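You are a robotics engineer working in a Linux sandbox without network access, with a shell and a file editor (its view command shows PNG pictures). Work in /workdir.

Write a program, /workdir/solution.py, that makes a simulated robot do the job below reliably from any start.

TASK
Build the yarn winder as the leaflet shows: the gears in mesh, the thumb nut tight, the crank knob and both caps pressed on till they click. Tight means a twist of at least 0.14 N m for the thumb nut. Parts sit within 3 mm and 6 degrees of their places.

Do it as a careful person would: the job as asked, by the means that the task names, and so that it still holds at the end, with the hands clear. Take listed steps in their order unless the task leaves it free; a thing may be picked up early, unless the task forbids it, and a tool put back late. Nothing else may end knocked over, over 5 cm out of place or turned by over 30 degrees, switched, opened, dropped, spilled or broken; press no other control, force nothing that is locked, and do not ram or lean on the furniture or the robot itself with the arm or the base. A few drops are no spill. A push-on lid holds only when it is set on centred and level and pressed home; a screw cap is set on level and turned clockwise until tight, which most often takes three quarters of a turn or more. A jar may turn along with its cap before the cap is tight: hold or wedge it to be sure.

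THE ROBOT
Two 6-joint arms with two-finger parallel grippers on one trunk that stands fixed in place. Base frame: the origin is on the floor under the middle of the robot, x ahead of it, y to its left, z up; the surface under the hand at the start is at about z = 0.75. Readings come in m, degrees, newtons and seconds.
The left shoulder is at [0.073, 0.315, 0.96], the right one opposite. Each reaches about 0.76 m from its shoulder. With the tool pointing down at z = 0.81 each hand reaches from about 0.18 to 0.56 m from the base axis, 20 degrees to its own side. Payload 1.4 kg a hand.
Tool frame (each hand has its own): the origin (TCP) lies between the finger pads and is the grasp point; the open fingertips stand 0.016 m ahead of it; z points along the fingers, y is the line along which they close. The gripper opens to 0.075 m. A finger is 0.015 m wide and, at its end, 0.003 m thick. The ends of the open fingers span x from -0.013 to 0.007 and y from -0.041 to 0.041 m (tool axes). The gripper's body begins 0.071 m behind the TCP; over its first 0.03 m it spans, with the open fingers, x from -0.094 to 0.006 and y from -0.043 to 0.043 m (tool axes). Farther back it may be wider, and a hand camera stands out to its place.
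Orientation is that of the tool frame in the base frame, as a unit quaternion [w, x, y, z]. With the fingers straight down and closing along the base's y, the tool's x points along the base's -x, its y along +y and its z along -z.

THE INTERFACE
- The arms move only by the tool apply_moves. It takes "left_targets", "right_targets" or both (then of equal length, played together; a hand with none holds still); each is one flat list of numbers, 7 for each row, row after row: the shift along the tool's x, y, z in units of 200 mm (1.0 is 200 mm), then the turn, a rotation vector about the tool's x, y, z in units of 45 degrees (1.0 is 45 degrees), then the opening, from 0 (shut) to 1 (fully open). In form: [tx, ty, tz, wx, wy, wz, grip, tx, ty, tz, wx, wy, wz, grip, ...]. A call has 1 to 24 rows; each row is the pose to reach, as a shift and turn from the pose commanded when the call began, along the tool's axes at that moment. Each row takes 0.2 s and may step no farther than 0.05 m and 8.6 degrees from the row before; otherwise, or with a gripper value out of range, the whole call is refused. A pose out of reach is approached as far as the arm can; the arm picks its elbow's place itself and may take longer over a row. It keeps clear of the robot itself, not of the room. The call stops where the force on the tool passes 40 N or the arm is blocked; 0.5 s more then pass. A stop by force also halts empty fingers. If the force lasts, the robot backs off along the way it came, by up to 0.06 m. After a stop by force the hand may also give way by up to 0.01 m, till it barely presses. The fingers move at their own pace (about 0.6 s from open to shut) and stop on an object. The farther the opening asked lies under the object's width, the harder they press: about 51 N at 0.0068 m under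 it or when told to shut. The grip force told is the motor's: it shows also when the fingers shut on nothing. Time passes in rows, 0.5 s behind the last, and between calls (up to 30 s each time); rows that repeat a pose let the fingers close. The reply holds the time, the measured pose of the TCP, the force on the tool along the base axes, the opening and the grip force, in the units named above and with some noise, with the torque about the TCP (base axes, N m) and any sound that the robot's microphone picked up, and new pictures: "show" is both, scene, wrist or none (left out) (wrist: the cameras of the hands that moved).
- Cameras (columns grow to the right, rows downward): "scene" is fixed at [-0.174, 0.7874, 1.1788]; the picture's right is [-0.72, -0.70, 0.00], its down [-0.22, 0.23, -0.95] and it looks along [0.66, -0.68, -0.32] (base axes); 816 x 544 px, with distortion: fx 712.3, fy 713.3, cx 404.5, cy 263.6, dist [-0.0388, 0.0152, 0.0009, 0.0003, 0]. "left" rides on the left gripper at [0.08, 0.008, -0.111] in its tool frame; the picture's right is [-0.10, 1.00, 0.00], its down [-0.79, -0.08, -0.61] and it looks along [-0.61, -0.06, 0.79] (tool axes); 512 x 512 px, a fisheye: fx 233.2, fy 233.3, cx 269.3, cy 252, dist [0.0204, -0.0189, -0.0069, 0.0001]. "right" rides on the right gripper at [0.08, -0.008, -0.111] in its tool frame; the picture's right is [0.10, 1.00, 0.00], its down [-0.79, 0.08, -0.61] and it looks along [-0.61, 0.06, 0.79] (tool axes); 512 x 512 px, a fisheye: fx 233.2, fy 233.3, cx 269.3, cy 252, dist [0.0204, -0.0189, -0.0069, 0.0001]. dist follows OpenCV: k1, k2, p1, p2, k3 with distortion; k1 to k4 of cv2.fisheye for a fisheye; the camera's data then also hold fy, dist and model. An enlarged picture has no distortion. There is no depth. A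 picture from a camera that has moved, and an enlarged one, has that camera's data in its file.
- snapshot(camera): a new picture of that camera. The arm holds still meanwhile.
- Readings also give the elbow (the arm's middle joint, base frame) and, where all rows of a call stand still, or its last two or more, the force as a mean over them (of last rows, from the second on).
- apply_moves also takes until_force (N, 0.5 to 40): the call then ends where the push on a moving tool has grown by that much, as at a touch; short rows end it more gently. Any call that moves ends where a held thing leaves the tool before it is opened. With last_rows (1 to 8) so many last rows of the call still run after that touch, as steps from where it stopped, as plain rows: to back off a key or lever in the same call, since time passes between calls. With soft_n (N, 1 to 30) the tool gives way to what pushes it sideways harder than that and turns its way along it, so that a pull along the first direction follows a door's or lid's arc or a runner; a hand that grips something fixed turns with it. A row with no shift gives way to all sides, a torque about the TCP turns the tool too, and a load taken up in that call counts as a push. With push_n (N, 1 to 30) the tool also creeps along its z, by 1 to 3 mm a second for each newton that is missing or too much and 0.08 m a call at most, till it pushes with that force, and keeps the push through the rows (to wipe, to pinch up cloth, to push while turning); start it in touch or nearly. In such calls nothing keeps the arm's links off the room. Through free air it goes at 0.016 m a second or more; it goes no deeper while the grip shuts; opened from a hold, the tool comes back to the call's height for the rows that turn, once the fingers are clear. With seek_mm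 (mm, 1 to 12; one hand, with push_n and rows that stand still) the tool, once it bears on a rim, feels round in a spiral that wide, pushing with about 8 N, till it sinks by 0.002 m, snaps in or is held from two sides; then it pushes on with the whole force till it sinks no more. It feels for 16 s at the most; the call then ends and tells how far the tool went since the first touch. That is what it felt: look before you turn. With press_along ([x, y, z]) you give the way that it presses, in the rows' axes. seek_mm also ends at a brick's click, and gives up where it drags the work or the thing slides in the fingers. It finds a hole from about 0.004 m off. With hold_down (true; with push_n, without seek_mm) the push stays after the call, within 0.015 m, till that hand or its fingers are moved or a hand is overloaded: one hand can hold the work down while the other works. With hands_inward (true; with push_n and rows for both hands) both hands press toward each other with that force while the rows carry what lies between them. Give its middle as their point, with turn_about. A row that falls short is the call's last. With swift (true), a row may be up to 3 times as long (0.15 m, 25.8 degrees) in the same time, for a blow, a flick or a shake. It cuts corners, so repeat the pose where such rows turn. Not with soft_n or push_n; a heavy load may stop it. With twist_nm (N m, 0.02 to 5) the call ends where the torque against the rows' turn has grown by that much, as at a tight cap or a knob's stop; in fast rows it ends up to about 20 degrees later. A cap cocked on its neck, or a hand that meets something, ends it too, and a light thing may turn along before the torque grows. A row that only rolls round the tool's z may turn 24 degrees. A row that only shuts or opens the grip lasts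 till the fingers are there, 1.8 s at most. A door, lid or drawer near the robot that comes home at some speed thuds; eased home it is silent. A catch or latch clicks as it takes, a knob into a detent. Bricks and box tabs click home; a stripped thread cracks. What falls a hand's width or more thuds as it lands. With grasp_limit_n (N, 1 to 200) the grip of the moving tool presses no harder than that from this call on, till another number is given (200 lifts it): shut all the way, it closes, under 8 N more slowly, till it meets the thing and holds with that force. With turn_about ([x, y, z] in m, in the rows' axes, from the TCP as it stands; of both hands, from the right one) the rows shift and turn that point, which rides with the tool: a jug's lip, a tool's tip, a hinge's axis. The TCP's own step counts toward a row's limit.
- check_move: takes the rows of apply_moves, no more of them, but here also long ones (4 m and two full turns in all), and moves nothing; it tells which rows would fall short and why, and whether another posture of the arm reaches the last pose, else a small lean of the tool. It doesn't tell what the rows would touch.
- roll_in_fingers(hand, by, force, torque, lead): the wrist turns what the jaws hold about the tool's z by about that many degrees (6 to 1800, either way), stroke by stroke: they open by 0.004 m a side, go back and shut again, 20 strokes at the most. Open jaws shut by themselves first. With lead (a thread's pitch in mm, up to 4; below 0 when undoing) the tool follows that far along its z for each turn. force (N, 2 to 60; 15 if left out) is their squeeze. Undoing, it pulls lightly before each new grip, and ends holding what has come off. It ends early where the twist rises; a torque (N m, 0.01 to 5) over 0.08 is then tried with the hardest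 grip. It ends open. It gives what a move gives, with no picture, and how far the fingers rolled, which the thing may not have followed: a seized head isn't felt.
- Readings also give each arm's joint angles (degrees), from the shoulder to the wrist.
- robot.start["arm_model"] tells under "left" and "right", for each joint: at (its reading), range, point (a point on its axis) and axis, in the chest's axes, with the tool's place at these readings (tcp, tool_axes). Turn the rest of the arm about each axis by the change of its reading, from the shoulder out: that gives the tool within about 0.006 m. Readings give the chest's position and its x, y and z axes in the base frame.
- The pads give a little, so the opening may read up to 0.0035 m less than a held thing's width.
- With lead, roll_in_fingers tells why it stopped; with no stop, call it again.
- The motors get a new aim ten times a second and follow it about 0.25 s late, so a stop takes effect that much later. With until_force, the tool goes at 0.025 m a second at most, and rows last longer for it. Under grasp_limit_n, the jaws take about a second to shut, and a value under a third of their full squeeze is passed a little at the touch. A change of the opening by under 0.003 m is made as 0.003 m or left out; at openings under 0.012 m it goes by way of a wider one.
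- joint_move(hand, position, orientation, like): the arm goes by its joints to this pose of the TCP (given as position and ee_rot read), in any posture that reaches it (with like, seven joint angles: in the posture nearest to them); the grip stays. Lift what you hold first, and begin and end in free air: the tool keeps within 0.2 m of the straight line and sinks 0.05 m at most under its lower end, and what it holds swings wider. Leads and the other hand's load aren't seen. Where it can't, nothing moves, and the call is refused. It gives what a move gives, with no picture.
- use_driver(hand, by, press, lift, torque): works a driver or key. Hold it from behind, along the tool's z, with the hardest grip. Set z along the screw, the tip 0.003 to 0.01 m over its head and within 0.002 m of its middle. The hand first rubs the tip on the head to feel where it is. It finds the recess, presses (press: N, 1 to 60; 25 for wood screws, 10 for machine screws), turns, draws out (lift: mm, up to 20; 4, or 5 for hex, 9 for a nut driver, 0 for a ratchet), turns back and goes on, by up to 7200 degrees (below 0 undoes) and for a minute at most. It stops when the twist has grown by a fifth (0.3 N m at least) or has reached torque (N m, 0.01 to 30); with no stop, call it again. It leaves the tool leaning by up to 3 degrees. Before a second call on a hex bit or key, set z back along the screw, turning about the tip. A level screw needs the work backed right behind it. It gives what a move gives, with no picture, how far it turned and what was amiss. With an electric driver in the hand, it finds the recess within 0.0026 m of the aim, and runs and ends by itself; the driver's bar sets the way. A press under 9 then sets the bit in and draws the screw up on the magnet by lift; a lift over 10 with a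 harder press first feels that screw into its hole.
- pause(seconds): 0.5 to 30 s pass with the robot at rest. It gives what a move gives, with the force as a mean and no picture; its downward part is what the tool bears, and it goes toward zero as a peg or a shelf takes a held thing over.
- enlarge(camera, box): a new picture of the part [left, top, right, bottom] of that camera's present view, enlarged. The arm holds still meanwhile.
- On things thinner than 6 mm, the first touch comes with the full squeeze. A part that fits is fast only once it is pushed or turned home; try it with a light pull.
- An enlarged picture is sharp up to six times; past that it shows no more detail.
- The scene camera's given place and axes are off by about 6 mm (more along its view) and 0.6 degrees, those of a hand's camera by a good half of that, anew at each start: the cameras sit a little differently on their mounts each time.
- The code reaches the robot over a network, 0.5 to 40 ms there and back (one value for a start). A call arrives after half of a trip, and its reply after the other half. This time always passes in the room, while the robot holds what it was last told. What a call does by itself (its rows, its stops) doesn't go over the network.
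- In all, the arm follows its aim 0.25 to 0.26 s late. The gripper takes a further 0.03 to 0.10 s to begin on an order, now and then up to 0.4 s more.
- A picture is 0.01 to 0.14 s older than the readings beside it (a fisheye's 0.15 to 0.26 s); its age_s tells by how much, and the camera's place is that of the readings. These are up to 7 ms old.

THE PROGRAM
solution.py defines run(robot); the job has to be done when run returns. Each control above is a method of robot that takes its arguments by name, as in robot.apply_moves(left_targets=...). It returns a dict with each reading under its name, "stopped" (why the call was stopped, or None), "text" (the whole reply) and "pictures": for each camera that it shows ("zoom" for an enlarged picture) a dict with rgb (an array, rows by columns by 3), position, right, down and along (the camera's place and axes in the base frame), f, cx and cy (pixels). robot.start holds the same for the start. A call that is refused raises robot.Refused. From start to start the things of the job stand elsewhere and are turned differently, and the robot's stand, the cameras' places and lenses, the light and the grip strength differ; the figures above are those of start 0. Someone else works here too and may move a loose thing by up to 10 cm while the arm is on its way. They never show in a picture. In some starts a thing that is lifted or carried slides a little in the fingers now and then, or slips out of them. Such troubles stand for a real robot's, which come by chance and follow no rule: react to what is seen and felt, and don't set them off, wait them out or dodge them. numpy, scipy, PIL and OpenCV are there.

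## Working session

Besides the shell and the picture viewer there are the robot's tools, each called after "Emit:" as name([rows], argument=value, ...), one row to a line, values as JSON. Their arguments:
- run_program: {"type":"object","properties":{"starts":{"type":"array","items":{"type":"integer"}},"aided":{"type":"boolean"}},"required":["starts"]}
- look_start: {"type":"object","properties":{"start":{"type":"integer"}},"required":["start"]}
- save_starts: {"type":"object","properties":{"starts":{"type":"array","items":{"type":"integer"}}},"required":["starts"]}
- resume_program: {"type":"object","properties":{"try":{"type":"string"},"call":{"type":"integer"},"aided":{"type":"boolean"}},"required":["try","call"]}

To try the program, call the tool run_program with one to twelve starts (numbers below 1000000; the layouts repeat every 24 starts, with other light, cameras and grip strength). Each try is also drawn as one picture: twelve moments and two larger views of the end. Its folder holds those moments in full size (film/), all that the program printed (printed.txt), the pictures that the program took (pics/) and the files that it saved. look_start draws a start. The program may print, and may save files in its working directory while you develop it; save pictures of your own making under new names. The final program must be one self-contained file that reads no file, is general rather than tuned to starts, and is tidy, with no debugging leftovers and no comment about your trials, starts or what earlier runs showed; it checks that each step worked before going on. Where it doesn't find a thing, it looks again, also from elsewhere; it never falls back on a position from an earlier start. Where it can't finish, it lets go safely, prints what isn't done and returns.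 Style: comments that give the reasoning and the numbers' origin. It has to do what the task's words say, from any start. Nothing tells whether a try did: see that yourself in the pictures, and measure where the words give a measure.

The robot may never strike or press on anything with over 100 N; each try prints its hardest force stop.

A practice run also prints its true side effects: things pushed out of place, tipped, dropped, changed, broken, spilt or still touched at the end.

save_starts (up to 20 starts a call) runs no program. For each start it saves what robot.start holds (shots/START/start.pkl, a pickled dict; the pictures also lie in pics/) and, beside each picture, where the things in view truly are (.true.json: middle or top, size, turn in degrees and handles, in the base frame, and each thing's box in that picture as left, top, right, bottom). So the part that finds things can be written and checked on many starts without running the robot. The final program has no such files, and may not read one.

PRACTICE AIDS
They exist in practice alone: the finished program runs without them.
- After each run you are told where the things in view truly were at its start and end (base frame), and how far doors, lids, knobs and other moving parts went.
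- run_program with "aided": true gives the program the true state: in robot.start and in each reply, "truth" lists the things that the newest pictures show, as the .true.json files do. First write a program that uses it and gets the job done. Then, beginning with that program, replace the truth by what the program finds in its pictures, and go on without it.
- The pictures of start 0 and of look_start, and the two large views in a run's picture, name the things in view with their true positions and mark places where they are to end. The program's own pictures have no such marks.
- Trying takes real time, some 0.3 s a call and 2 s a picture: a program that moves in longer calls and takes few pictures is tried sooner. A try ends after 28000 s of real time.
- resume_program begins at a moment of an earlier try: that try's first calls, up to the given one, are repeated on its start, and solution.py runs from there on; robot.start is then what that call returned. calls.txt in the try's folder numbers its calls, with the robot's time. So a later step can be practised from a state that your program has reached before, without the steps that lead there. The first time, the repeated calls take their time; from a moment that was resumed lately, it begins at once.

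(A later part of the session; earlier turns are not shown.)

```bash
cd /workdir && cat src/d_models.py src/e_view.py
```

```text
# ---------------------------------------------------------------- the hand, the base and the parts
# Sizes were measured by fitting these models to enlarged pictures from several sides.

GRIP_MAX = 75 * MM
FINGER = np.array([  # sections in the tool's frame: z, front x, back x, inner y, outer y
    (-58, -95, 7.5, 3, 25), (-48, -94.6, 7.5, 3, 23.3), (-42, -63.9, 7.5, 2.6, 20.1),
    (-30, -45.6, 7.5, 2.2, 15), (-15, -30.2, 7.6, 1, 8.5), (-4, -19.9, 7.4, .2, 6.2),
    (6, -11.4, 7.5, 0, 4.45), (15, -3.9, 7.4, .15, 2.85), (16.1, -3.4, 4.9, .65, 2.6)])
PALM = Shape().box(104, 100, -83, -57, (-43, 0)).lathe([(30, -200), (30, -83)], 16, (-40, 0)).done()
PAD = np.array([1.5, 0, 11]) * MM  # the middle of a fingertip's pad


def fingers(opening, step=None):
    shape = Shape(step)
    for side in (1, -1):
        shape.loft([rectangle(back - front, outer - inner, z, ((back + front) / 2, side * (outer + inner + opening / MM) / 2))
                    for z, front, back, inner, outer in FINGER], creases=False)
    return shape.done()


def beads(a, b, r):
    """A row of balls (x, y, z, radius) from a to b."""
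    count = int(norm(np.subtract(b, a)) / max(4, r)) + 2
    return np.c_[np.linspace(a, b, count), np.full(count, r)] * MM


def finger_balls():
    rows = []
    for z in (14.8, 11, 7, 3, -2, -8, -15, -23, -32, -42, -50):
        front, back, inner, outer = (np.interp(z, FINGER[:, 0], column) for column in FINGER.T[1:])
        r = (outer - inner) / 2
        rows.append(beads((front + r - 1, inner + r, z), (back - r, inner + r, z), r))
    return np.vstack(rows)


FINGER_BALLS = finger_balls()
BODY_BALLS = np.vstack(  # rails, motor, camera stalk and camera, each with 3 mm to spare
    [beads((x, -41, z), (x, 41, z), 12) for x in (-86, -65, -43, -21, 0) for z in (-66, -76)]
    + [beads((-42, 0, -100), (-42, 0, -170), 34), beads((0, 0, -112), (65, 0, -112), 10),
       beads((78, -8, -111), (78, 8, -111), 21)])


DECK = 20                                                   # top of the base over the table
THREADED, SHORT, SPINDLE = (-88.1, 0), (-17.3, 0), (23.3, 0)  # the axles, from the base's middle
INNER_SLOT, CORNER_SLOT = (92.3, 0), (127.3, 25.1)
WASHER = DECK + 3.5                                         # the gears run on washers


def base_shape(fine):
    # The wood's edges are rounded, which makes the outline look a little thinner than the board.
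    shape = Shape(3.1 if fine else None).box(290, 109.7, .9, DECK - .9, corner=16 * fine, creases=False)
    for at, steps in ((THREADED, [(5, 26), (4, 36.3)]), (SHORT, [(4, 30.1)]), (SPINDLE, [(3, 133.4)])):
        low = DECK
        for r, top in [(9, 3.5)] + steps:
            shape.lathe([(r, low), (r, DECK + top)], 24 if fine else 8, at, tag=1)
            low = DECK + top
    if fine:
        shape.step = 1.5
        for at in (INNER_SLOT, CORNER_SLOT):
            shape.hole(rectangle(7, 12.5, DECK, at), tag=1)
    return shape.done()


BASE, BASE_BULK = base_shape(True), base_shape(False)
BOARD = Shape(6).box(199.6, 249.4, 1.5, 6.5, creases=False).done()
BOARD_BULK = Shape().box(200, 250, 0, 8).done()


def gear(count, root, step):
    """A toothed disc. The teeth's ends are roof-shaped, so that they slide past one another."""
    shape = Shape(step).lathe([(root, 0), (root, 10)], 2 * count, creases=count > 12)
    tooth = np.array([(-.3, -1.75), (2.5, -1.75), (5.15, -.6), (5.15, .6), (2.5, 1.75), (-.3, 1.75)])
    for turn in about(EZ, np.arange(count) * 2 * np.pi / count):
        shape.loft([np.c_[tooth * [1, width] + [root, 0], [z] * 6] @ turn.T
                    for z, width in ((0, .4), (1.3, 1), (8.7, 1), (10, .4))], creases=False)
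    return shape


def bored(shape, r, *ends, n=24):
    for z in ends:
        shape.hole(circle(r, z, n), EZ if z else -EZ)
    return shape


def stack(*steps):
    """A coarse model from (radius, top) of cylinders that stand on one another."""
    shape, low = Shape(), 0
    for r, top in steps:
        shape.lathe([(r, low), (r, top)], 16)
        low = top
    return shape


def guide(top, step=None):
    """A post on a tenon, with a wire ring on top."""
    shape = Shape(step).box(6, 12, 0, 12, tag=2).box(11.9, 15.8, 12, top, corner=1.2 if step else 0, creases=False)
    if not step:
        return shape.box(3, 19, top, top + 20)
    wire = [(circle(1.5, 0, 8) + [0, 8, 0]) @ about(EX, a).T + [0, 0, top + 9] for a in np.linspace(-60, 240, 11) * DEG]
    for pair in zip(wire, wire[1:]):
        shape.loft(pair, tag=1, creases=False)
    return shape


LEANS = np.arange(-140, 141, 10) * DEG


class Part:
    """A loose part. Its frame stands at the middle of its foot, z up as in the finished winder.

    shape is the fine model for the pictures, bulk the coarse one for keeping clear. grips lists
    (height, width, first heading in degrees) where the fingers may take it; the other headings
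    follow in steps of step degrees. period is the turn after which it looks the same, 0 if round."""

    def __init__(self, name, colour, shape, bulk, grips, step=15, period=0):
        self.name, self.colour, self.shape, self.bulk = name, colour, shape.done(), bulk.done()
        self.period, self.height = period * DEG, self.shape.high[2]
        self.widths = np.array(grips)[:, 1] * MM
        # Poses of the tool in the part's frame, by grip, lean and heading.
        headings = np.arange(0, 360, step)
        self.holds = np.array([pose(tool_axes((first + headings) * DEG, LEANS[:, None]), height * MM * EZ) @ pose(p=-PAD)
                               for height, _, first in grips])
        self.kinds = max(1, period // step)  # how many headings really differ
        points = self.shape.points[::len(self.shape.points) // 150]
        self.balls = np.c_[points, np.full(len(points), 2 * MM)]


PIN = (33, 0)
LARGE = Part('large gear', 'red',
             bored(gear(36, 42, 2.5).lathe([(13, 10), (13, 21.7)], 32), 5.2, 0, 21.7).lathe([(3, 10), (3, 23.5)], 16, PIN, tag=1),
             stack((47.5, 10), (13, 22)).lathe([(3, 10), (3, 24)], 8, PIN), [(17.5, 26, 0), (19.5, 26, 0)], period=360)
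MEDIUM = Part('medium gear', 'yellow', bored(gear(20, 22, 2.5).lathe([(11, 10), (11, 17.6)], 32), 4.25, 0, 17.6),
              stack((27.5, 10), (11, 18)), [(16.7, 22, 0), (18.5, 22, 0)], 18, 18)
SMALL = Part('small gear', 'blue',
             bored(gear(12, 12, 1.5).lathe([(11.5, 10), (11.5, 32)], 32).lathe([(9.3, 32), (9.3, 38.6), (7.9, 40.4)], 6), 3.9, 40.4, n=6),
             stack((17.3, 10), (11.5, 32), (9.3, 42)), [(22, 23, 0), (28, 23, 0)], 15, 60)
NUT = Part('thumb nut', 'black', bored(Shape(1.5).lathe([(14.2, 0), (14.2, 12)], 12), 4.15, 0, 12),
           stack((14.2, 13)), [(7, 27.4, 15), (9, 27.4, 15)], 30, 30)
AXLE_CAP = Part('axle cap', 'black', bored(Shape(1).lathe([(9, 0), (9, 12.5)], 48), 4, 0),
                stack((9, 13)), [(7, 18, 0), (9, 18, 0)])
KNOB = Part('crank knob', 'beech', bored(Shape(1).lathe([(7.8, 0), (7.8, 12), (9.8, 28), (9.8, 37), (5.5, 43)], 48), 3, 0),
            stack((8, 14), (9.8, 43)), [(32, 19.6, 0)])
PLATE = Part('yarn plate', 'white', bored(Shape(2).lathe([(45, 0), (45, 3)], 96).lathe([(13.7, 3), (13.7, 15.6)], 6), 9.7, 0, 15.6, n=6),
             stack((45, 3), (13.7, 16)), [(10.5, 23.7, 0), (13, 23.7, 0)], 60, 60)
CONE = Part('winding cone', 'teal', bored(Shape(2).lathe([(20.8, 0), (14.9, 85)], 64), 3.3, 85),
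            Shape().lathe([(21, 0), (15, 85)], 16), [(55, 35, 0), (70, 33, 0)])
CONE_CAP = Part('cone cap', 'white', bored(Shape(1).lathe([(14, 0), (14, 12)], 48), 3, 0),
                stack((14, 13)), [(7, 28, 0), (9, 28, 0)])
TALL, LOW = (Part(name, 'beech', guide(top, 1.5), guide(top),
                  [(z, width, heading) for z in heights for width, heading in ((15.8, 0), (11.9, 90))], 180, 180)
             for name, top, heights in (('tall yarn guide', 84, (50, 72)), ('short yarn guide', 44, (28, 36))))
PARTS = [LARGE, MEDIUM, SMALL, NUT, AXLE_CAP, KNOB, PLATE, CONE, CONE_CAP, TALL, LOW]

HOLDER = Shape(2).box(89.6, 29.4, 7, 23.3, corner=2, creases=False).done()
HOLDER_BULK = Shape().box(90, 30, 0, 24).done()
PLATFORM = Shape().box(400, 900, 0, 905, (-25, 0)).done()  # the robot's own, from the floor
# ---------------------------------------------------------------- pictures

class View:
    """A picture with its lens. told is the camera's pose as reported, pose the calibrated one."""

    def __init__(self, picture):
        self.rgb = picture['rgb']
        self.size = np.array(self.rgb.shape[1::-1])
        self.f = np.array([picture['f'], picture.get('fy', picture['f'])])
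        self.centre = np.array([picture['cx'], picture['cy']]) - .5  # pixel middles are whole numbers
        self.fisheye = picture['dist'] if picture.get('model') == 'fisheye' else None
        axes = np.array([picture['right'], picture['down'], picture['along']]).T
        self.told = self.pose = pose(nearest_rotation(axes), picture['position'])
        self.own = []  # (shape, pose in the camera) of what rides with the camera
        self.prepare()

    def prepare(self):
        r, g, b = np.moveaxis(cv2.GaussianBlur(self.rgb.astype(np.float32), (0, 0), .7), 2, 0)
        self.colour = np.dstack([(r + g + b) / 3, 2 * (r - g), 2 * (b - g)])
        self.fields = {}

    def bent(self, angle):
        k, a2 = self.fisheye, angle ** 2
        return 1 + a2 * (k[0] + a2 * (k[1] + a2 * (k[2] + a2 * k[3])))

    def pixel(self, X):
        """Pixels of points given in the camera's frame."""
        if self.fisheye is None:
            return X[..., :2] / np.maximum(X[..., 2:], 1e-4) * self.f + self.centre
        angle = np.minimum(np.arctan2(norm(X[..., :2]), X[..., 2]), 1.25)
        return unit(X[..., :2]) * (angle * self.bent(angle))[..., None] * self.f + self.centre

    def inside(self, u, margin=2):
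        ok = ((u > margin) & (u < self.size - 1 - margin)).all(-1)
        # The fisheye's picture is a disc; it darkens from about 245 pixels out.
        return ok if self.fisheye is None else ok & (norm(u - self.centre) < 245 - margin)

    def sample(self, image, u):
        grid = u.reshape(len(u), -1, 2).astype(np.float32)
        values = cv2.remap(image, grid, None, cv2.INTER_LINEAR, borderMode=cv2.BORDER_REPLICATE)
        return values.reshape(u.shape[:-1] + image.shape[2:])

    def hidden(self, X, others, grow=.6 * MM):
        """Which points (camera frame) lie behind the own hand or other things (shape, true pose)."""
        hidden = np.zeros(len(X), bool)
        rays, to_camera = unit(X), inv(self.pose)
        for shape, T in self.own + [(shape, to_camera @ T) for shape, T in others]:
            middle = apply(T, shape.middle)
            near = ~hidden & (norm(np.cross(rays, middle)) < shape.radius + grow)
            if near.any():
                back = inv(T)
                hidden[near] = shape.crossed(apply(back, X[near]), back[:3, 3], grow)[0]
        return hidden

    def profiles(self, image, u, normal, steps):
        """The image along each normal, averaged over three pixels sideways."""
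        line = u[:, None] + steps[:, None] * normal[:, None]
        side = (normal[:, ::-1] * [1, -1])[:, None]
        return sum(self.sample(image, line + k * side) for k in (-1, 0, 1)) / 3

    def find_edges(self, u, normal, reach, grey=1.):
        """Offset (pixels) and contrast of the likeliest colour edge along each normal."""
        step = max(.5, reach / 12)
        steps = np.arange(-round(reach / step) - 2, round(reach / step) + 3) * step
        colour = self.profiles(self.colour, u, normal, steps)
        colour *= np.float32([grey, 1, 1]) / (colour[..., 0].mean(1) + 12)[:, None, None]
        slope = norm(colour[:, 2:] - colour[:, :-2])
        before, here, after = slope[:, :-2], slope[:, 1:-1], slope[:, 2:]
        score = ((here >= after) & (here > before)) * np.sqrt(here) * np.exp(-.8 * (steps[2:-2] / reach) ** 2)
        best = np.arange(len(u)), score.argmax(1)
        a, b, c = before[best], here[best], after[best]
        offset = steps[2:-2][best[1]] + step * np.clip(.5 * (a - c) / np.minimum(a - 2 * b + c, -1e-9), -1, 1)
        return offset, b * (score[best] > 0)

    def find_outline(self, u, normal, reach, field):
        """The same for an outline: where the thing's own colour (field) falls off going outward.
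        Shading and shadows make stronger edges nearby that would mislead a plain search."""
        step = max(.5, reach / 12)
        steps = np.arange(-round(reach / step) - 2, round(reach / step) + 3) * step
        like = self.profiles(field, u, normal, steps)
        fall = (like[:, :-4] - like[:, 4:]).clip(0)
        best = np.arange(len(u)), (fall * np.exp(-.5 * (steps[2:-2] / reach) ** 2)).argmax(1)
        offset = steps[2:-2][best[1]]
        finer, contrast = self.find_edges(u + offset[:, None] * normal, normal, max(1., step), grey=.3)
        return offset + finer * (contrast > 0), fall[best]


class Match:
    """A model's edges laid over a picture, each matched with an edge within reach (m)."""

    def __init__(self, view, shape, T, reach, others=(), field=None):
        local = inv(view.pose) @ T
        index, outline = shape.seen(inv(local)[:3, 3])
        X = apply(local, shape.points[index])
        u = view.pixel(X)
        lens = np.stack([view.pixel(X + 1e-5 * axis) - u for axis in np.eye(3)], -1) / 1e-5
        along = turned_by(lens, shape.along[index] @ local[:3, :3].T)
        keep = view.inside(u) & (X[:, 2] > .01) & (norm(along) > .2 * view.f[0] / norm(X))
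        keep[keep] = ~view.hidden(X[keep], others)
        self.index, self.outline, X, self.u, lens, along = (a[keep] for a in (index, outline, X, u, lens, along))
        self.normal = unit(along)[:, ::-1] * [1, -1]
        outward = turned_by(lens, (shape.n1 + shape.n2)[self.index] @ local[:3, :3].T)
        self.normal[(self.normal * outward).sum(1) < 0] *= -1
        # Pixels along the normal for a small twist of the camera, and for one of the thing.
        push = np.einsum('ni,nij->nj', self.normal, lens)
        self.by_camera = -np.c_[push, np.cross(X, push)]
        push = push @ local[:3, :3]
        self.by_thing = np.c_[push, np.cross(shape.points[self.index], push)]
        self.scale, self.spread = norm(push), 1.
        self.offset = self.contrast = self.weight = self.expected = np.zeros(len(X))
        if len(X):
            self.search(view, shape, reach, field)

    def search(self, view, shape, reach, field):
        pixels = float(np.clip(reach * np.median(self.scale), 2, 60))
        self.offset, self.contrast = view.find_edges(self.u, self.normal, pixels)
        own = self.outline & (shape.tag[self.index] == 0)
        if field is not None and own.any():
            offset, fall = view.find_outline(self.u[own], self.normal[own], pixels, field)
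            # Against a ground of the same colour only the plain edge is left.
            plain = (fall < .12) & (reach < 2.6 * MM)
            self.offset[own] = np.where(plain, self.offset[own], offset)
            self.contrast[own] = np.where(plain, self.contrast[own], fall * .3)
        # Inner edges only count once the outline has brought the model close.
        usable = self.outline.copy() if reach > 2.6 * MM else ~self.crowded(shape)
        self.expected = usable * np.where(self.outline, 1, .5)
        self.spread = max(.3, pixels / 5)
        self.weight = (self.expected * (self.contrast > .015) * np.minimum(self.contrast / .1, 1)
                       / (1 + (self.offset / self.spread) ** 2) ** 2)

    def crowded(self, shape):
        """Edges with a parallel one under 3.5 pixels away: in the picture the two blur into one."""
        u, normal = self.u.astype(np.float32), self.normal.astype(np.float32)
        side = normal[:, ::-1] * np.float32([1, -1])
        across = abs(normal @ u.T - (normal * u).sum(1)[:, None])
        along = abs(side @ u.T - (side * u).sum(1)[:, None])
        near = along < (3 + .6 * shape.step * MM * self.scale)[:, None]
        return (near & (across > .7) & (across < 3.5) & (across > along / 2) & (abs(normal @ normal.T) > .8)).any(1)

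    def equations(self, J):
        """Normal equations of the robust least squares step. Neighbouring samples share their
        errors, so one sample counts as if it were good to four times the search's spread."""
        weight = self.weight / (4 * self.spread) ** 2
        return J.T @ (J * weight[:, None]), J.T @ (weight * self.offset)


def fit(shape, T, views, spread, reaches, others=(), colour=None, frame=None):
    """Move a model onto its edges in the views. spread tells how far T may be off: three shifts
    and three turns, in the given frame or about the model's middle. Returns the pose and the
    share of the edges that were found where they should be."""
    frame = T @ pose(p=shape.middle) if frame is None else frame
    link = inv(T) @ frame
    R = link[:3, :3]
    carry = np.block([[R, np.cross(link[:3, 3], R.T).T], [np.zeros((3, 3)), R]])
    stiffness = np.asarray(spread, float) ** -2
    for reach in reaches:
        H, b = np.diag(stiffness), -stiffness * untwist(inv(frame) @ T @ link)
        for view in views:
            match = Match(view, shape, T, reach * MM, others, colour and likeness(view, colour))
            dH, db = match.equations(match.by_thing @ carry)
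            H, b = H + dH, b + db
        T = T @ link @ twist(np.linalg.solve(H, b)) @ inv(link)
    return T, agreement(shape, T, views, others)


def agreement(shape, T, views, others=(), tag=None):
    """The share of the model's visible edges that lie on an edge in the pictures."""
    found, expected = 0, 3
    for view in views:
        match = Match(view, shape, T, 1 * MM, others)
        counts = match.expected * (1 if tag is None else shape.tag[match.index] == tag)
        close = np.exp(-.5 * (match.offset / np.maximum(.7, .25 * MM * match.scale)) ** 2)
        found += (counts * close * ramp(match.contrast, .012, .04)).sum()
        expected += counts.sum()
    return found / expected
```

```bash
cd /workdir && cat src/f_survey.py src/g_arm.py src/h_plan.py src/j_job.py
```

```text
# ---------------------------------------------------------------- colours

def ramp(value, low, high):
    return np.clip((value - low) / (high - low), 0, 1).astype(np.float32)


def table_colour(view):
    """Median red, green and blue of the bare table in a fisheye picture."""
    X = apply(inv(view.pose), grid((.25, .6), (-.6, .6), .01, TABLE).reshape(-1, 3))
    u = view.pixel(X)
    keep = view.inside(u, 30)
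    keep[keep] = ~view.hidden(X[keep], ())
    rgb = view.sample(view.rgb, u[keep]).astype(float)
    pale = (rgb[:, 2] > .72 * rgb[:, 0]) & (rgb.mean(1) > .6 * np.percentile(rgb.mean(1), 90))
    return np.median(rgb[pale], 0)


def likeness(view, colour):
    """How well each pixel suits a material, from 0 to 1. Tints are taken against the table's
    grey, which removes the cast of the lamp and of the camera."""
    if colour not in view.fields:
        rgb = cv2.GaussianBlur(view.rgb.astype(np.float32), (0, 0), .7) * np.float32(view.white.mean() / view.white)
        grey = rgb.mean(2)
        red, blue = (2 * (rgb[..., k] - rgb[..., 1]) / (grey + 4) for k in (0, 2))
        view.fields[colour] = np.ascontiguousarray(MATERIALS[colour](red, blue, grey / np.percentile(grey[grey > 15], 75)))
    return view.fields[colour]


MATERIALS = {
    'wood': lambda r, b, g: ramp(r - b, .15, .6),
    'beech': lambda r, b, g: ramp(r, .38, .55) * ramp(-b, .2, .4) * ramp(r, 1.3, 1.),
    'board': lambda r, b, g: ramp(r - b, .35, .6) * ramp(r, .56, .42),
    'red': lambda r, b, g: ramp(r, 1.1, 1.9),
    'yellow': lambda r, b, g: ramp(-b, .85, 1.35) * ramp(r, 1.4, .9),
    'blue': lambda r, b, g: ramp(b, .25, .9),
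    'teal': lambda r, b, g: ramp(-r, .2, .8) * ramp(b, .7, .3),
    'black': lambda r, b, g: ramp(np.hypot(r, b), .5, .25) * ramp(g, .68, .42),
    'white': lambda r, b, g: ramp(np.hypot(r, b), .42, .22) * ramp(g, .4, .6),
}


# ---------------------------------------------------------------- base, boards and calibration

def grid(xs, ys, step, z):
    x, y = np.meshgrid(np.arange(*xs, step), np.arange(*ys, step), indexing='ij')
    return np.dstack([x, y, np.full_like(x, z)])


def overlay(views, points, image_of, others=()):
    """What the views show at each point of a grid, and how much each view counts there."""
    values, weights = [], []
    for view in views:
        X = apply(inv(view.pose), points.reshape(-1, 3))
        u = view.pixel(X)
        clear = view.inside(u, 12)
        clear[clear] = ~view.hidden(X[clear], others, 3 * MM)
        values.append(view.sample(image_of(view), u.reshape(points.shape[:2] + (2,))))
        weights.append((clear * (.25 / norm(X)) ** 2).reshape(points.shape[:2]))
    return np.array(values), np.array(weights)


def find_slab(views, colour, size, height, yaws, side=0):
    """The best place for a rectangle of that colour in a plan of the table made from the views."""
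    step = 4 * MM
    points = grid((.14, .8), (-.66, .66), step, TABLE + height)
    like, weight = overlay(views, points, lambda view: likeness(view, colour))
    plan = (((like - .4) * weight).sum(0) / (weight.sum(0) + .2)).astype(np.float32)
    offsets = grid((-44 * step, 44.5 * step), (-44 * step, 44.5 * step), step, 0)
    best = (-np.inf, None)
    for yaw in yaws:
        beyond = (abs(offsets @ about(EZ, yaw))[..., :2] - np.array(size) / 2).max(-1)
        score = cv2.filter2D(plan, -1, ramp(beyond, step, -step), borderType=cv2.BORDER_CONSTANT)
        score[side * points[..., 1] < 0] = -np.inf
        place = np.unravel_index(score.argmax(), score.shape)
        if score[place] > best[0]:
            best = score[place], spin(yaw, points[place] - height * EZ)
    return best[1], best[0] * step ** 2 / np.prod(size)


class Fixture:
    """Something wooden that lies flat on the table."""

    def __init__(self, shape, bulk, T):
        self.shape, self.bulk, self.pose = shape, bulk, T


def adjust(shots, fixtures, reaches):
    """Fit the arms' calibrations and the fixtures' places together to the edges in the pictures.

    shots holds (calibration, views taken from one pose). What the arm model cannot explain, about
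    0.4 mm and 0.1 degrees, is left free for each pose."""
    arms = list({id(cal): cal for cal, _ in shots}.values())
    n = len(Calibration.SPREAD)
    first_fixture, first_shot = n * len(arms), n * len(arms) + 3 * len(fixtures)
    spread = np.r_[np.tile(Calibration.SPREAD, len(arms)), np.tile([.05, .05, .3], len(fixtures)),
                   np.tile([.4 * MM] * 3 + [.1 * DEG] * 3, len(shots))]
    rest = np.zeros((len(shots), 6))
    for reach in reaches:
        H = np.diag(spread ** -2)
        b = -np.r_[np.ravel([cal.x for cal in arms]), np.zeros(3 * len(fixtures)), rest.ravel()] / spread ** 2
        found = expected = 0
        for k, (cal, views) in enumerate(shots):
            poses = cal.camera(views[0].told, cal.x + np.r_[np.zeros((1, n)), np.eye(n) * 1e-5])
            by_arm = untwist(inv(poses[0]) @ poses[1:]).T / 1e-5
            for view, (f, fixture) in itertools.product(views, enumerate(fixtures)):
                view.pose = poses[0] @ twist(rest[k])
                others = [(other.shape, other.pose) for other in fixtures[:f]]
                match = Match(view, fixture.shape, fixture.pose, reach, others, likeness(view, 'wood'))
                columns = np.r_[n * arms.index(cal) + np.arange(n), first_fixture + 3 * f + np.arange(3),
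                                first_shot + 6 * k + np.arange(6)]
                dH, db = match.equations(np.c_[match.by_camera @ by_arm, match.by_thing[:, [0, 1, 5]], match.by_camera])
                H[np.ix_(columns, columns)] += dH
                b[columns] += db
                found += (match.expected * (abs(match.offset) < 1) * (match.contrast > .03)).sum()
                expected += match.expected.sum()
        step = np.linalg.solve(H, b)
        for cal, change in zip(arms, step[:first_fixture].reshape(-1, n)):
            cal.x = cal.x + change
        for fixture, (x, y, yaw) in zip(fixtures, step[first_fixture:first_shot].reshape(-1, 3)):
            fixture.pose = fixture.pose @ spin(yaw, (x, y, 0))
        rest += step[first_shot:].reshape(-1, 6)
    for (cal, views), left in zip(shots, rest):
        for view in views:
            view.pose = cal.camera(view.told) @ twist(left)
    return found / max(expected, 1)


def calibrate(arms, views):
    """Calibrate both arms on the base and the two boards, and return these three."""
    yaws, found, shots = np.arange(0, 180, 3) * DEG, [], []
    for arm, own in zip(arms, views):
        base = Fixture(BASE, BASE_BULK, find_slab(own, 'beech', (.29, .11), DECK * MM, yaws)[0])
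        board = Fixture(BOARD, BOARD_BULK, find_slab(own, 'board', (.2, .25), 8 * MM, yaws, arm.side)[0])
        shots.append([(arm.cal, [view]) for view in own])
        adjust(shots[-1], [base, board], np.array([25, 18, 12, 8, 5, 3]) * MM)

        def fittings_seen(T):  # the outline fits either way round, the axles and slots do not
            matches = [Match(view, BASE, T, 2 * MM) for view in own]
            return sum(m.contrast.clip(0, .15) @ ((BASE.tag[m.index] > 0) & (abs(m.offset) < 1.5)) for m in matches)
        base.pose = max((base.pose, base.pose @ spin(np.pi)), key=fittings_seen)
        found += [base, board]
    # So far each arm has a frame of its own: move the second one's onto the first one's.
    move, cal = found[0].pose @ inv(found[2].pose), arms[1].cal
    foot = pose(p=cal.chain.foot)
    cal.x[12:18] = untwist(inv(foot) @ move @ foot @ twist(cal.x[12:18]))
    found[3].pose = move @ found[3].pose
    del found[2]
    return found, adjust(shots[0] + shots[1], found, np.array([5, 3, 2, 2, 1.5, 1.5, 1, 1]) * MM)
# ---------------------------------------------------------------- moving an arm

# Each joint is a spring between its aim and its reading, with dry friction. Both were measured
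# by comparing aims, readings and the reported forces.
STIFFNESS = np.array([80, 80, 80, 10, 10, 10])            # N m per radian
FRICTION = np.array([.15, .35, .2, .35, .25, .2]) * DEG  # how far each joint trails its aim


def clearances(balls, obstacles):
    """For each set of balls: the least gap to the table and to each obstacle, up to 30 mm."""
    centres, radii = balls[..., :3].astype(np.float32), balls[..., 3].astype(np.float32)
    low, high = (centres - radii[..., None]).min((0, 1)), (centres + radii[..., None]).max((0, 1))
    gaps = [(centres[..., 2] - radii).min(1) - TABLE]
    for shape, T in obstacles:
        corners = apply(T, shape.hull)
        if np.maximum(low - corners.max(0), corners.min(0) - high).max() < .03:
            X = apply(inv(T).astype(np.float32), centres)
            near = (abs(X - shape.middle) - (shape.high - shape.middle)).max(-1) - radii < .03
            gap = np.full(radii.shape, .03)
            gap[near] = shape.distance(X[near]) - radii[near]
            gaps.append(gap.min(1))
    return np.minimum(gaps, .03).T


def placed_balls(T, balls):
    X = apply(T, balls[:, :3])
    return np.concatenate([X, np.broadcast_to(balls[:, 3:], X.shape[:-1] + (1,))], -1)


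def paced(aims, start, step=.035):
    """Evenly spaced poses along the aims, at most step metres and 6.5 degrees apart."""
    aims = np.concatenate([[start], aims])
    moves = untwist(inv(aims[:-1]) @ aims[1:])
    lengths = np.maximum(norm(moves[:, :3]) / step, norm(moves[:, 3:]) / (6.5 * DEG)) + 1e-6
    ends = np.cumsum(lengths)
    marks = np.linspace(0, ends[-1], int(ends[-1]) + 2)[1:]
    return [blend(aims[k], aims[k + 1], 1 - (ends[k] - mark) / lengths[k]) for mark, k in zip(marks, np.searchsorted(ends, marks))]


class Arm:
    """One arm. read and aim are poses as the motors count them; all others are true poses."""

    def __init__(self, robot, name):
        self.robot, self.name, self.side = robot, name, 1 if name == 'left' else -1
        self.note(robot.start)
        self.aim, self.grip = self.read, 1.
        told = View(robot.start['pictures'][name]).told
        self.cal = Calibration(Chain(robot.start, name), inv(self.read) @ told)
        self.white = np.ones(3)
        self.part = self.hold = None  # what it holds, and that part's pose in the tool's frame

    def note(self, reply):
        w, x, y, z = reply[self.name + '_ee_rot']
        self.read = pose(Rotation.from_quat([x, y, z, w]).as_matrix(), reply[self.name + '_position'])
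        self.opening = reply[self.name + '_opening']
        self.force = np.array(reply[self.name + '_wrist_force'])
        self.reply = reply

    @property
    def angles(self):
        return self.cal.chain.solve(self.read)

    @property
    def tool(self):
        return self.cal.tool(self.angles)

    def motors(self, T):
        return self.cal.chain.tool(self.cal.solve(T)[0])

    def balls(self, angles, opening):
        """Balls that fill the hand and the forearm at each set of joint angles."""
        jaws = [FINGER_BALLS * [1, side, 1, 1] + [0, side * opening / 2, 0, 0] for side in (1, -1)]
        places, axes = self.cal.joints(angles)
        wrist = places[:, 4:5] + axes[:, 4:5] * np.array([0, .03, .055])[:, None]
        forearm = places[:, 3:4] + (places[:, 2:3] - places[:, 3:4]) * np.linspace(0, 1, 7)[:, None]
        links = np.concatenate([wrist, forearm], 1)
        return np.concatenate([placed_balls(self.cal.tool(angles), np.vstack(jaws + [BODY_BALLS])),
                               np.dstack([links, np.full(links.shape[:2], .045)])], 1)

    def play(self, aims, **options):
        """Send the aims as rows; returns why the robot stopped short, or None."""
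        for first in range(0, len(aims), 24):
            chunk = np.array(aims[first:first + 24])
            rows = np.c_[untwist(inv(self.aim) @ chunk) / np.repeat([.2, 45 * DEG], 3), np.full(len(chunk), self.grip)]
            self.note(self.robot.apply_moves(**{self.name + '_targets': rows.ravel().tolist()}, **options))
            if self.reply['stopped']:
                self.aim = self.read
                return self.reply['stopped']
            self.aim = chunk[-1]
        return None

    def follow(self, aims, step=.02, rest=1, **options):
        """Go through the aims in rows of at most step metres and 7 degrees, then rest a few rows."""
        return self.play(paced(aims, self.aim, step) + [aims[-1]] * rest, **options)

    def glide(self, T, **options):
        """A short straight move. Friction stops each joint a little early, so the aim goes that much further."""
        goal = self.cal.solve(T)[0]
        lead = FRICTION * np.clip((goal - self.angles) / (.08 * DEG), -1, 1)
        return self.follow([self.cal.chain.tool(goal + lead)], **options)

    def descend(self, T, height, point=None, force=0.):
        """Come straight down on T from that height. Each joint arrives from the same side every
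        time, so friction leaves the same error every time, and a second try can allow for it."""
        top, over, end = self.cal.solve(shifted(T, np.outer([height, height - 3 * MM, 0], EZ)))[0]
        idle = np.array([1, 0, 0, 0, -1, 1])  # the joints that a vertical move does not turn
        lead = FRICTION * np.where(idle, idle, np.sign(end - over))
        aims = self.cal.chain.tool(np.array([top - lead * (1 + 1.5 * abs(idle)), over + lead, end + lead]))
        rows = paced(aims[:1], self.aim, .012) + [aims[0]] + paced(aims[1:], aims[0], .004) + [aims[2]]
        if force:
            rows += paced([self.cal.chain.tool(end + lead + self.load(end, point, force))], aims[2], .003)
        self.play(rows + rows[-1:])

    def arrive(self, T, within, height=12 * MM):
        goal = T
        for _ in range(4):
            self.descend(goal, height)
            off = (self.tool - T)[:3, 3]
            if norm(off) < within:
                break
            goal = shifted(goal, -.8 * off.clip(-3 * MM, 3 * MM))
        return norm(off)

    def load(self, angles, point, force, torque=0.):
        """How far the aim has to lead each joint for the tool to press straight down through
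        point with that force, and to twist anticlockwise with that torque."""
        places, axes = self.cal.joints(angles)
        return (torque * axes - force * np.cross(axes, point - places))[:, 2] / STIFFNESS

    def press(self, T, point, force, torque=0., step=.008):
        angles = self.cal.solve(T)[0]
        self.follow([self.cal.chain.tool(angles + self.load(angles, point, force, torque))], step, rest=2)

    def set_grip(self, opening, **options):
        self.grip = float(np.clip(opening / GRIP_MAX, 0, 1))
        self.play([self.aim] * 4, **options)

    def view(self, picture):
        view = View(picture)
        view.pose, view.white = self.cal.camera(view.told), self.white
        view.own = [(shape, inv(self.cal.eye)) for shape in (PALM, fingers(self.opening))]
        return view

    def snapshot(self):
        self.wide = self.view(self.robot.snapshot(camera=self.name)['pictures'][self.name])
        return self.wide

    def enlarge(self, points):
        """An enlarged picture that takes in the points, if they are in the camera's field."""
        u = self.wide.pixel(apply(inv(self.tool @ self.cal.eye), points))
        middle, half = (u.min(0) + u.max(0)) / 2, np.clip(np.ptp(u, axis=0).max() / 2 + 6, 43, 130)
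        box = np.clip(middle, half, 511 - half) + half * np.array([[-1], [1]])
        return self.view(self.robot.enlarge(camera=self.name, box=[int(v) for v in box.ravel()])['pictures']['zoom'])

    def measure_eye(self):
        """Find where the camera sits relative to the fingers, from a picture of them."""
        view = self.enlarge(apply(self.tool, np.array([(0, -40, 16), (0, 40, 16), (0, 0, -40)]) * MM))
        view.own = []
        guess = self.cal.mount @ twist(self.cal.x[18:])
        T, _ = fit(fingers(self.opening, 2), view.pose @ inv(guess), [view], [2 * MM] * 3 + [.25 * DEG] * 3,
                   (4, 3, 2, 1.5, 1, 1, .7, .7), frame=view.pose)
        self.cal.eye = inv(T) @ view.pose

    def travel(self, goal, obstacles):
        """Go up, across and down to a pose in free air. The way is kept as low as the obstacles
        allow, so that a part which slips out does not fall far."""
        def vertical(T, top):
            rises = np.linspace(0, top - T[2, 3], int((top - T[2, 3]) / .015) + 2)
            angles = self.cal.solve(shifted(T, np.outer(rises, EZ)))[0]
            return self.cal.chain.within_limits(angles)

        ways = []
        for extra in np.arange(0, .25, .02):
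            top = max(self.tool[2, 3], goal[2, 3]) + extra
            up, down = vertical(self.tool, top), vertical(goal, top)[::-1]
            count = int(abs(up[-1] - down[0]) @ [.6, .6, .5, .3, .25, .13] / .015) + 2
            way = np.r_[up, np.linspace(up[-1], down[0], count), down]
            balls = self.balls(way, max(self.opening, self.grip * GRIP_MAX))
            if self.part:
                balls = np.concatenate([balls, placed_balls(self.cal.tool(way) @ self.hold, self.part.balls)], 1)
            gaps = clearances(balls, obstacles).min(1)
            if gaps.min() > min(gaps[0] - 2 * MM, gaps[-1] - 2 * MM, 6 * MM):
                ways.append((((1 - gaps / .025).clip(0) ** 2).sum() + 25 * extra, extra, way))
                if ways[-1][0] < 25 * (extra + .02):
                    break
        if not ways:
            raise Trouble('no clear way for the %s arm' % self.name)
        if self.play(paced(self.cal.chain.tool(min(ways, key=lambda way: way[:2])[2]), self.aim) + [self.motors(goal)] * 2):
            raise Trouble('the %s arm met something on its way' % self.name)
# ---------------------------------------------------------------- choosing how to hold a part

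JAW_ROOM = 10 * MM  # how much wider than a part the fingers open around it


def pose_costs(arm, tools, opening, obstacles, rise):
    """How awkward each pose of the tool is; infinite if it is out of reach or touches something.
    The pose that lies higher by rise has to be in reach as well."""
    costs = np.full(len(tools), np.inf)
    index = np.flatnonzero((tools[:, 2, 2] < .3) & (abs(tools[:, 2, 1]) < .45) & (arm.cal.chain.slack(arm.cal.chain.solve(tools)) > -12 * DEG))
    if len(index):
        angles, slack = arm.cal.solve(tools[index])
        slack = np.minimum(slack, arm.cal.solve(shifted(tools[index], rise * EZ))[1])
        index, angles, slack = (a[slack > 1 * DEG] for a in (index, angles, slack))
    if len(index):
        gaps = clearances(arm.balls(angles, opening), obstacles)
        cost = (2 * (1 - slack / (14 * DEG)).clip(0) ** 2 + 2 * ((1 - gaps / (8 * MM)).clip(0) ** 2).sum(1)
                + 1 + tools[index, 2, 2] + 2 * abs(tools[index, 2, 1]) + .1 * (angles[:, 4:] ** 2).sum(1))
        costs[index] = np.where(gaps.min(1) > .7 * MM, cost, np.inf)
    return costs


def hold_costs(arm, part, T, obstacles, rise):
    """The same for every hold on a part at T, indexed by grip, lean, repeat and kind of heading."""
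    costs = [pose_costs(arm, (T @ holds).reshape(-1, 4, 4), width + JAW_ROOM, obstacles + [(part.bulk, T)], rise)
             for holds, width in zip(part.holds, part.widths)]
    return np.reshape(costs, part.holds.shape[:2] + (-1, part.kinds))
# ---------------------------------------------------------------- the job

SURVEY = [  # for the left hand: x, y, z, heading, lean, sideways lean
    (.42, .42, .98, 15, 10, 0), (.48, .30, .97, 0, 25, 0), (.36, .24, .97, -10, 0, 20), (.36, .16, .97, -70, 10, 0),
    (.45, .06, .97, -30, 15, 0), (.40, .10, .97, 20, 15, 0), (.44, .16, .96, -20, 35, -15), (.33, .10, .97, -35, 5, 0)]
PARK = (.28, .47, 1., 30, 5, 0)


def station(arm, x, y, z, heading, lean, side):
    return pose(tool_axes(arm.side * heading * DEG, lean * DEG, arm.side * side * DEG), (x, arm.side * y, z))


class Job:
    def __init__(self, robot):
        self.robot = robot
        self.arms = [Arm(robot, name) for name in ('left', 'right')]
        self.fixtures, self.furniture = [], [(PLATFORM, pose())]
        self.places = {}  # the pose of each part that is not in a hand

    def obstacles(self, without=None):
        return ([(fixture.bulk, fixture.pose) for fixture in self.fixtures] + self.furniture
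                + [(part.bulk, T) for part, T in self.places.items() if part is not without])

    def survey(self):
        views = []
        for arm in self.arms:
            arm.follow([station(arm, *PARK)], .035)
        for arm in self.arms:
            arm.grip, own, mounts = 0, [], []
            for where in SURVEY:
                arm.follow([station(arm, *where)], .035, rest=3)
                own.append(arm.snapshot())
                mounts.append(untwist(inv(arm.read) @ own[-1].told))
            arm.grip = .4
            arm.follow([station(arm, *PARK)], .035, rest=3)
            arm.cal.mount = arm.cal.eye = twist(np.mean(mounts, 0))
            arm.white = np.median([unit(table_colour(view)) for view in own], 0)
            for view in own:
                view.white = arm.white
            views.append(own)
        self.fixtures, quality = calibrate(self.arms, views)
        self.base = self.fixtures[0]
        for arm in self.arms:
            arm.measure_eye()
        self.views = views[0] + views[1]
        return quality
```

```bash
cd /workdir && cat dev/hooks.py dev/env.py dev/exp.py dev/p1.py dev/build.py dev/truth.py lst.py
```

```text
import sys,pickle,time,os,glob; sys.path.insert(0,'/workdir/dev')
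np.set_printoptions(precision=2,suppress=True,linewidth=200)
class Tap:
    "counts calls, keeps the newest truth"
    def __init__(s,robot): s.r=robot; s.start=robot.start; s.Refused=robot.Refused; s.n=0; s.truth={}; s.keep(robot.start); s.t0=time.time(); s.time=0
    def keep(s,r):
        s.time=r.get('time',getattr(s,'time',0))
        t=r.get('truth') or []
        if isinstance(t,dict): t=[x for v in t.values() for x in (v['things'] if isinstance(v,dict) else v if isinstance(v,list) else [])]
        for x in t: s.truth[x['name']]=x
    def __getattr__(s,k):
        f=getattr(s.r,k)
        def g(**kw):
            r=f(**kw); s.n+=1; s.keep(r); return r
        return g
def gauge(job,d):
    "true frame -> my frame"
    A=np.array([f.pose[:2,3] for f in job.fixtures[:3]]); B=np.array([d[k]['centre'][:2] for k in('yarn winder base','gear board','cone board')])
    a=(A-A.mean(0))@[1,1j]; b=(B-B.mean(0))@[1,1j]
    return inv(pose(p=np.r_[B.mean(0),0])@spin(np.angle((b*a.conj()).sum()))@pose(p=-np.r_[A.mean(0),0]))
class Pk(pickle.Pickler):
    def persistent_id(s,o):
        if isinstance(o,Tap): return 'robot'
        if isinstance(o,Part): return o.name
        if isinstance(o,Shape):
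            for k,v in globals().items():
                if v is o and k.isupper(): return k
            for p in PARTS:
                if p.shape is o: return p.name+':shape'
                if p.bulk is o: return p.name+':bulk'
    def reducer_override(s,o):
        if isinstance(o,View): return (_view,({k:v for k,v in o.__dict__.items() if k not in('fields','colour')},))
        if type(o).__name__ in('Job','Arm','Fixture','Calibration','Chain','Shape') : return (_make,(type(o).__name__,),o.__dict__)
        if o is _view or o is _make: return (_glob,(o.__name__,))
        return NotImplemented
def _view(d):
    v=View.__new__(View); v.__dict__.update(d); v.prepare(); return v
def _make(k): return globals()[k].__new__(globals()[k])
import devglob; devglob.G=globals(); _glob=devglob.glob_
def save(o,fn): Pk(open(fn,'wb')).dump(o)
def load(fn,robot=None):
    u=pickle.Unpickler(open(fn,'rb'))
    def pl(k):
        if k=='robot': return robot
        if k in globals(): return globals()[k]
        n,_,a=k.partition(':'); p=[p for p in PARTS if p.name==n][0]; return getattr(p,a) if a else p
    u.persistent_load=pl; return u.load()
def mm(T): return np.r_[T[:3,3]*1e3,rotvec(T[:3,:3])/DEG]
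def checkpoint(job,tag=''): save(job,f'job{job.robot.n}.pkl'); print('[checkpoint',job.robot.n,tag,round(job.robot.time),'s]')
def resume(robot,fn):
    robot=Tap(robot); job=load('/workdir/runs/'+fn,robot); robot.n=int(fn.split('job')[1][:-4]); return job
import sys,glob,pickle,time; sys.path.insert(0,'/workdir/dev')
for _f in sorted(glob.glob('/workdir/src/*.py')): exec(compile(open(_f).read(),_f,'exec'))
from mont import mont
from truth import truth
np.set_printoptions(precision=4,suppress=True,linewidth=160)
def readpose(r,h):
    w,x,y,z=r[h+'_ee_rot']; return pose(Rotation.from_quat([x,y,z,w]).as_matrix(),r[h+'_position'])
def draw(view,items,scale=2,gamma=.7,others=(),im=None,col=None):
    if im is None: im=cv2.resize((255*(view.rgb/255.)**gamma).astype(np.uint8),None,fx=scale,fy=scale,interpolation=cv2.INTER_CUBIC)
    for sh,T in items:
        m=Match(view,sh,T,1*MM,others)
        for p,o in zip(m.u,m.outline): cv2.circle(im,tuple(int(x) for x in np.round((p+.5)*scale-.5)),1 if scale>1 else 0,col or ((0,255,0) if o else (0,255,255)),-1)
    return im

exec(open('/workdir/dev/hooks.py').read())
import json
from PIL import Image
def runview(run,k,arm,opening):
    f=sorted(glob.glob(f'/workdir/runs/{run}/pics/*.png'))[k]; d=json.load(open(f[:-3]+'json')); d['rgb']=np.array(Image.open(f).convert('RGB')); arm.opening=opening
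    return arm.view(d)
def seat_of(job,at,z,turn=0): return job.base.pose@spin(turn*DEG,np.r_[at,z]*MM)
def plan(job,part,targets,rise=.03,arms=None):
    best=(np.inf,)
    for arm in arms or job.arms:
        ob=job.obstacles(part); take=hold_costs(arm,part,job.places[part],ob,.04)
        for Q in targets:
            put=hold_costs(arm,part,Q,ob,rise); tot=take.min(2)+put.min(2); g,l,k=np.unravel_index(tot.argmin(),tot.shape)
            if tot.min()<best[0]:
                i,j=(c[g,l,:,k].argmin()*part.kinds+k for c in(take,put)); best=(tot.min(),arm,part.holds[g,l,i],part.holds[g,l,j],Q,part.widths[g]); info=(arm.name,g,LEANS[l]/DEG,take[g,l,:,k].min(),put[g,l,:,k].min())
    print('plan',part.name,info); return best[1:]
PICS=[]
def shot(view,items): PICS.append(draw(view,items,1))
def draw(view,items,scale=2,gamma=.7,others=(),im=None,col=None):
    if im is None: im=cv2.resize((255*(view.rgb/255.)**gamma).astype(np.uint8),None,fx=scale,fy=scale,interpolation=cv2.INTER_CUBIC)
    for sh,T in items:
        m=Match(view,sh,T,1*MM,others)
        for p,o in zip(m.u,m.outline): cv2.circle(im,tuple(int(x) for x in np.round((p+.5)*scale-.5)),1,col or ((0,255,0) if o else (0,255,255)),-1)
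    return im
def finish(cols=4,size=400):
    from mont import mont
    mont(PICS,cols=cols,size=size)
def pick(job,arm,part,hold,width):
    arm.grip=(width+JAW_ROOM+.01)/GRIP_MAX; T=job.places[part]
    arm.travel(shifted(T@hold,.04*EZ),job.obstacles())
    v=arm.enlarge(apply(T,part.bulk.hull))
    T2,q=fit(part.shape,T,[v],[.004,.004,.0005,.01,.01,.05],(4,3,2,1.5,1,1,.7),job.obstacles(part),part.colour); T2=phase(part,T2,[v],job.obstacles(part)); T2,q=fit(part.shape,T2,[v],[.004,.004,.0005,.01,.01,.1],(1.5,1,1,.7),job.obstacles(part),part.colour); T2=T2; hold=inv(T2)@shifted(T,(T2-T)[:3,3])@hold if part in(LARGE,MEDIUM,SMALL) else hold; print(' prefit',mm(inv(T)@T2),round(q,2)); T=T2
    arm.grip=(width+JAW_ROOM)/GRIP_MAX; arm.arrive(T@hold,1.5*MM); print(' at',(arm.tool-T@hold)[:3,3]*1e3)
    arm.set_grip(0); print(' opening',arm.opening*1e3,arm.reply[arm.name+'_gripper_force'],(arm.tool-T@hold)[:3,3]*1e3)
    arm.part,arm.hold=part,inv(arm.tool)@T; del job.places[part]
    arm.glide(shifted(T@hold,.04*EZ),rest=2); inhand(job,arm)
def inhand(job,arm):
    part=arm.part; T=arm.tool@arm.hold; v=arm.enlarge(apply(T,part.bulk.hull)); tool=v.pose@inv(arm.cal.eye)
    T,q=fit(part.shape,tool@arm.hold,[v],[.0015,.001,.0015,.02,.05,.05],(3,2,1.5,1,1,.7,.7),(),part.colour,frame=tool@pose(p=PAD))
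    H=inv(tool)@T; print(' inhand',(H-arm.hold)[:3,3]*1e3,rotvec(H[:3,:3]@arm.hold[:3,:3].T)/DEG,round(q,2)); arm.hold=H; shot(v,[(part.shape,T)]); return v
def basefit(job,arm,Q):
    B=job.base.pose; v=arm.enlarge(np.r_[apply(Q,arm.part.bulk.hull),apply(arm.tool@arm.hold,arm.part.bulk.hull)])
    ot=[(arm.part.bulk,arm.tool@arm.hold)]+[(p.bulk,T) for p,T in job.places.items()]
    B2,q=fit(BASE,B,[v],[.0015,.0015,.0006,.002,.002,.004],(3,2,1.5,1,1,.7),ot,'wood',frame=Q); print(' base',((B2@inv(B)@Q)-Q)[:3,3]*1e3,rotvec(B2[:3,:3]@B[:3,:3].T)/DEG,round(q,2)); shot(v,[(BASE,B2)])
    return B2@inv(B)@Q
def where(arm,Q): return mm(inv(Q)@arm.tool@arm.hold)
def said(arm): return ' | '.join(l for l in arm.reply['text'].split('\n') if not l.startswith(('left','right','chest','time')))


def phase(part,T,views,others):
    per={LARGE:10*DEG}.get(part,part.period)
    if not per or part in(TALL,LOW): return T
    return max((T@spin(a) for a in np.arange(-.5,.5,1/(12 if per>40*DEG else 6))*per),key=lambda T:agreement(part.shape,T,views,others))
def peck(arm,Q,entry,n=16,force=2.):
    up=lambda z:Q@pose(p=z*MM*EZ)@inv(arm.hold); corr=np.zeros(3)
    cells=grid((-.005,.0051),(-.005,.0051),.25*MM,0); view=unit((arm.tool@arm.cal.eye-Q)[:3,3]*[1,1,0]); belief=np.exp(-.5*((cells@view/1.5e-3)**2+(cells@np.cross(view,EZ)/.7e-3)**2))
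    for k in range(n):
        want=cells.reshape(-1,3)[cv2.GaussianBlur(belief,(0,0),2).argmax()]
        arm.descend(shifted(up(entry-1),corr+want),9*MM,Q[:3,3],force); off=(arm.tool@arm.hold-Q)[:3,3]
        print('   peck',want[:2]*1e3,off*1e3,'along/side',np.array([off@view,off@np.cross(view,EZ)])*1e3,arm.force,said(arm))
        if off[2]<(entry-2.5)*MM: return shifted(Q,off*[1,1,0])
        corr-=.8*(off-want)*[1,1,0]; belief*=1-.9*np.exp(-(norm((cells-off)[...,:2])/.8e-3)**4)
    return Q
def press(arm,Q,z,forces):
    T=Q@pose(p=z*MM*EZ)@inv(arm.hold)
    for F in forces: arm.press(T,Q[:3,3],F); print('   press',F,where(arm,Q),arm.force,said(arm))
def release(job,arm,Q,w,rise=.045):
    part=arm.part; arm.set_grip(w+JAW_ROOM); T=arm.tool@arm.hold; arm.part=None; arm.glide(shifted(arm.tool,rise*EZ),step=.012,rest=2)
    v=arm.enlarge(apply(T,part.bulk.hull)); T,q=fit(part.shape,T,[v],[.0007,.0007,.004,.02,.02,.1],(4,3,2,1.5,1,1,.7),job.obstacles(),part.colour)
    print(' seated',mm(inv(Q)@T),round(q,2)); job.places[part]=T; shot(v,[(part.shape,T)])
def mesh(TA,na,at,nb):
    al=np.arctan2(*(at-TA)[1::-1,3]); a=(al-yaw_of(TA))*na/2/np.pi
    return spin(al+np.pi-(.5-a)*2*np.pi/nb,at[:3,3])
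def bring(job,part,seats,entry,drop=0):
    arm,h0,h1,Q,w=plan(job,part,[shifted(S,drop*MM*EZ) for S in seats],(entry+12-drop)*MM); pick(job,arm,part,h0,w); Q=shifted(Q,-drop*MM*EZ)
    want=Q@h1; Q=min((Q@spin(a) for a in np.arange(0,6.28,part.period or .05)),key=lambda S:norm(rotvec((inv(want)@S@inv(arm.hold))[:3,:3])))
    arm.travel(Q@pose(p=(entry+14)*MM*EZ)@inv(arm.hold),job.obstacles()); inhand(job,arm); del PICS[-2:]; Q=basefit(job,arm,Q); return arm,Q,w
exec(open('/workdir/dev/exp.py').read())
def run(robot):
    job=resume(robot,'008_start3/job38.pkl'); robot=job.robot; L=job.arms[0]; c=L.cal.chain; B=job.base.pose; log=[]
    T=pose(tool_axes(-40*DEG,20*DEG),apply(B,[-.075,0,.075])); L.grip=1; L.travel(T,job.obstacles()); q=c.solve(L.aim)
    box=apply(B,np.array([(x,y,0) for x in(-.145,.03) for y in(-.055,.055)]))
    def pic(tag): v=L.enlarge(box); log.append((tag,v,L.angles))
    pic('arr')
    for j in range(6):
        for s in (1,-1):
            L.follow([c.tool(q+s*(2 if j<3 else 4)*DEG*np.eye(6)[j]),c.tool(q)],.01,rest=3); pic((j,s))
    L.descend(shifted(T,-.01*EZ),.009); pic('desc'); L.glide(T,rest=2); pic('up'); L.note(robot.pause(seconds=2)); pic('wait')
    save(log,'log.pkl')
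import glob,sys
def source(): return '\n\n'.join(open(f).read() for f in sorted(glob.glob('/workdir/src/*.py')))
if __name__=='__main__':
    s=source()
    if len(sys.argv)>1 and sys.argv[1]!='final': s+='\n\nexec(open("/workdir/dev/hooks.py").read())\n'+open(sys.argv[1]).read()
    else: s=''.join(l for l in s.splitlines(True) if not l.rstrip().endswith('#DBG'))
    open('/workdir/solution.py','w').write(s); print(len(s.splitlines()),'lines')
import json,numpy as np
def truth(s):
    d={}
    for c in ['scene','left','right']:
        for t in json.load(open(f'/workdir/shots/{s%24}/pics/000_{c}.true.json'))['things']: d[t['name']]=t
    return d
import json,glob,pickle
for s in range(24):
    d={}
    for c in ['scene','left','right']:
        for t in json.load(open(f'shots/{s}/pics/000_{c}.true.json'))['things']:
            d[t['name']]=t
    st=pickle.load(open(f'shots/{s}/start.pkl','rb'))
    print('==',s,st['left_position'],st['right_position'],st['pictures']['scene']['position'])
    for n in sorted(d):
        t=d[n]; print('   ',n,t['centre'],t['size'],t['yaw'],t['tilt'],t['foot_top_z'])
```

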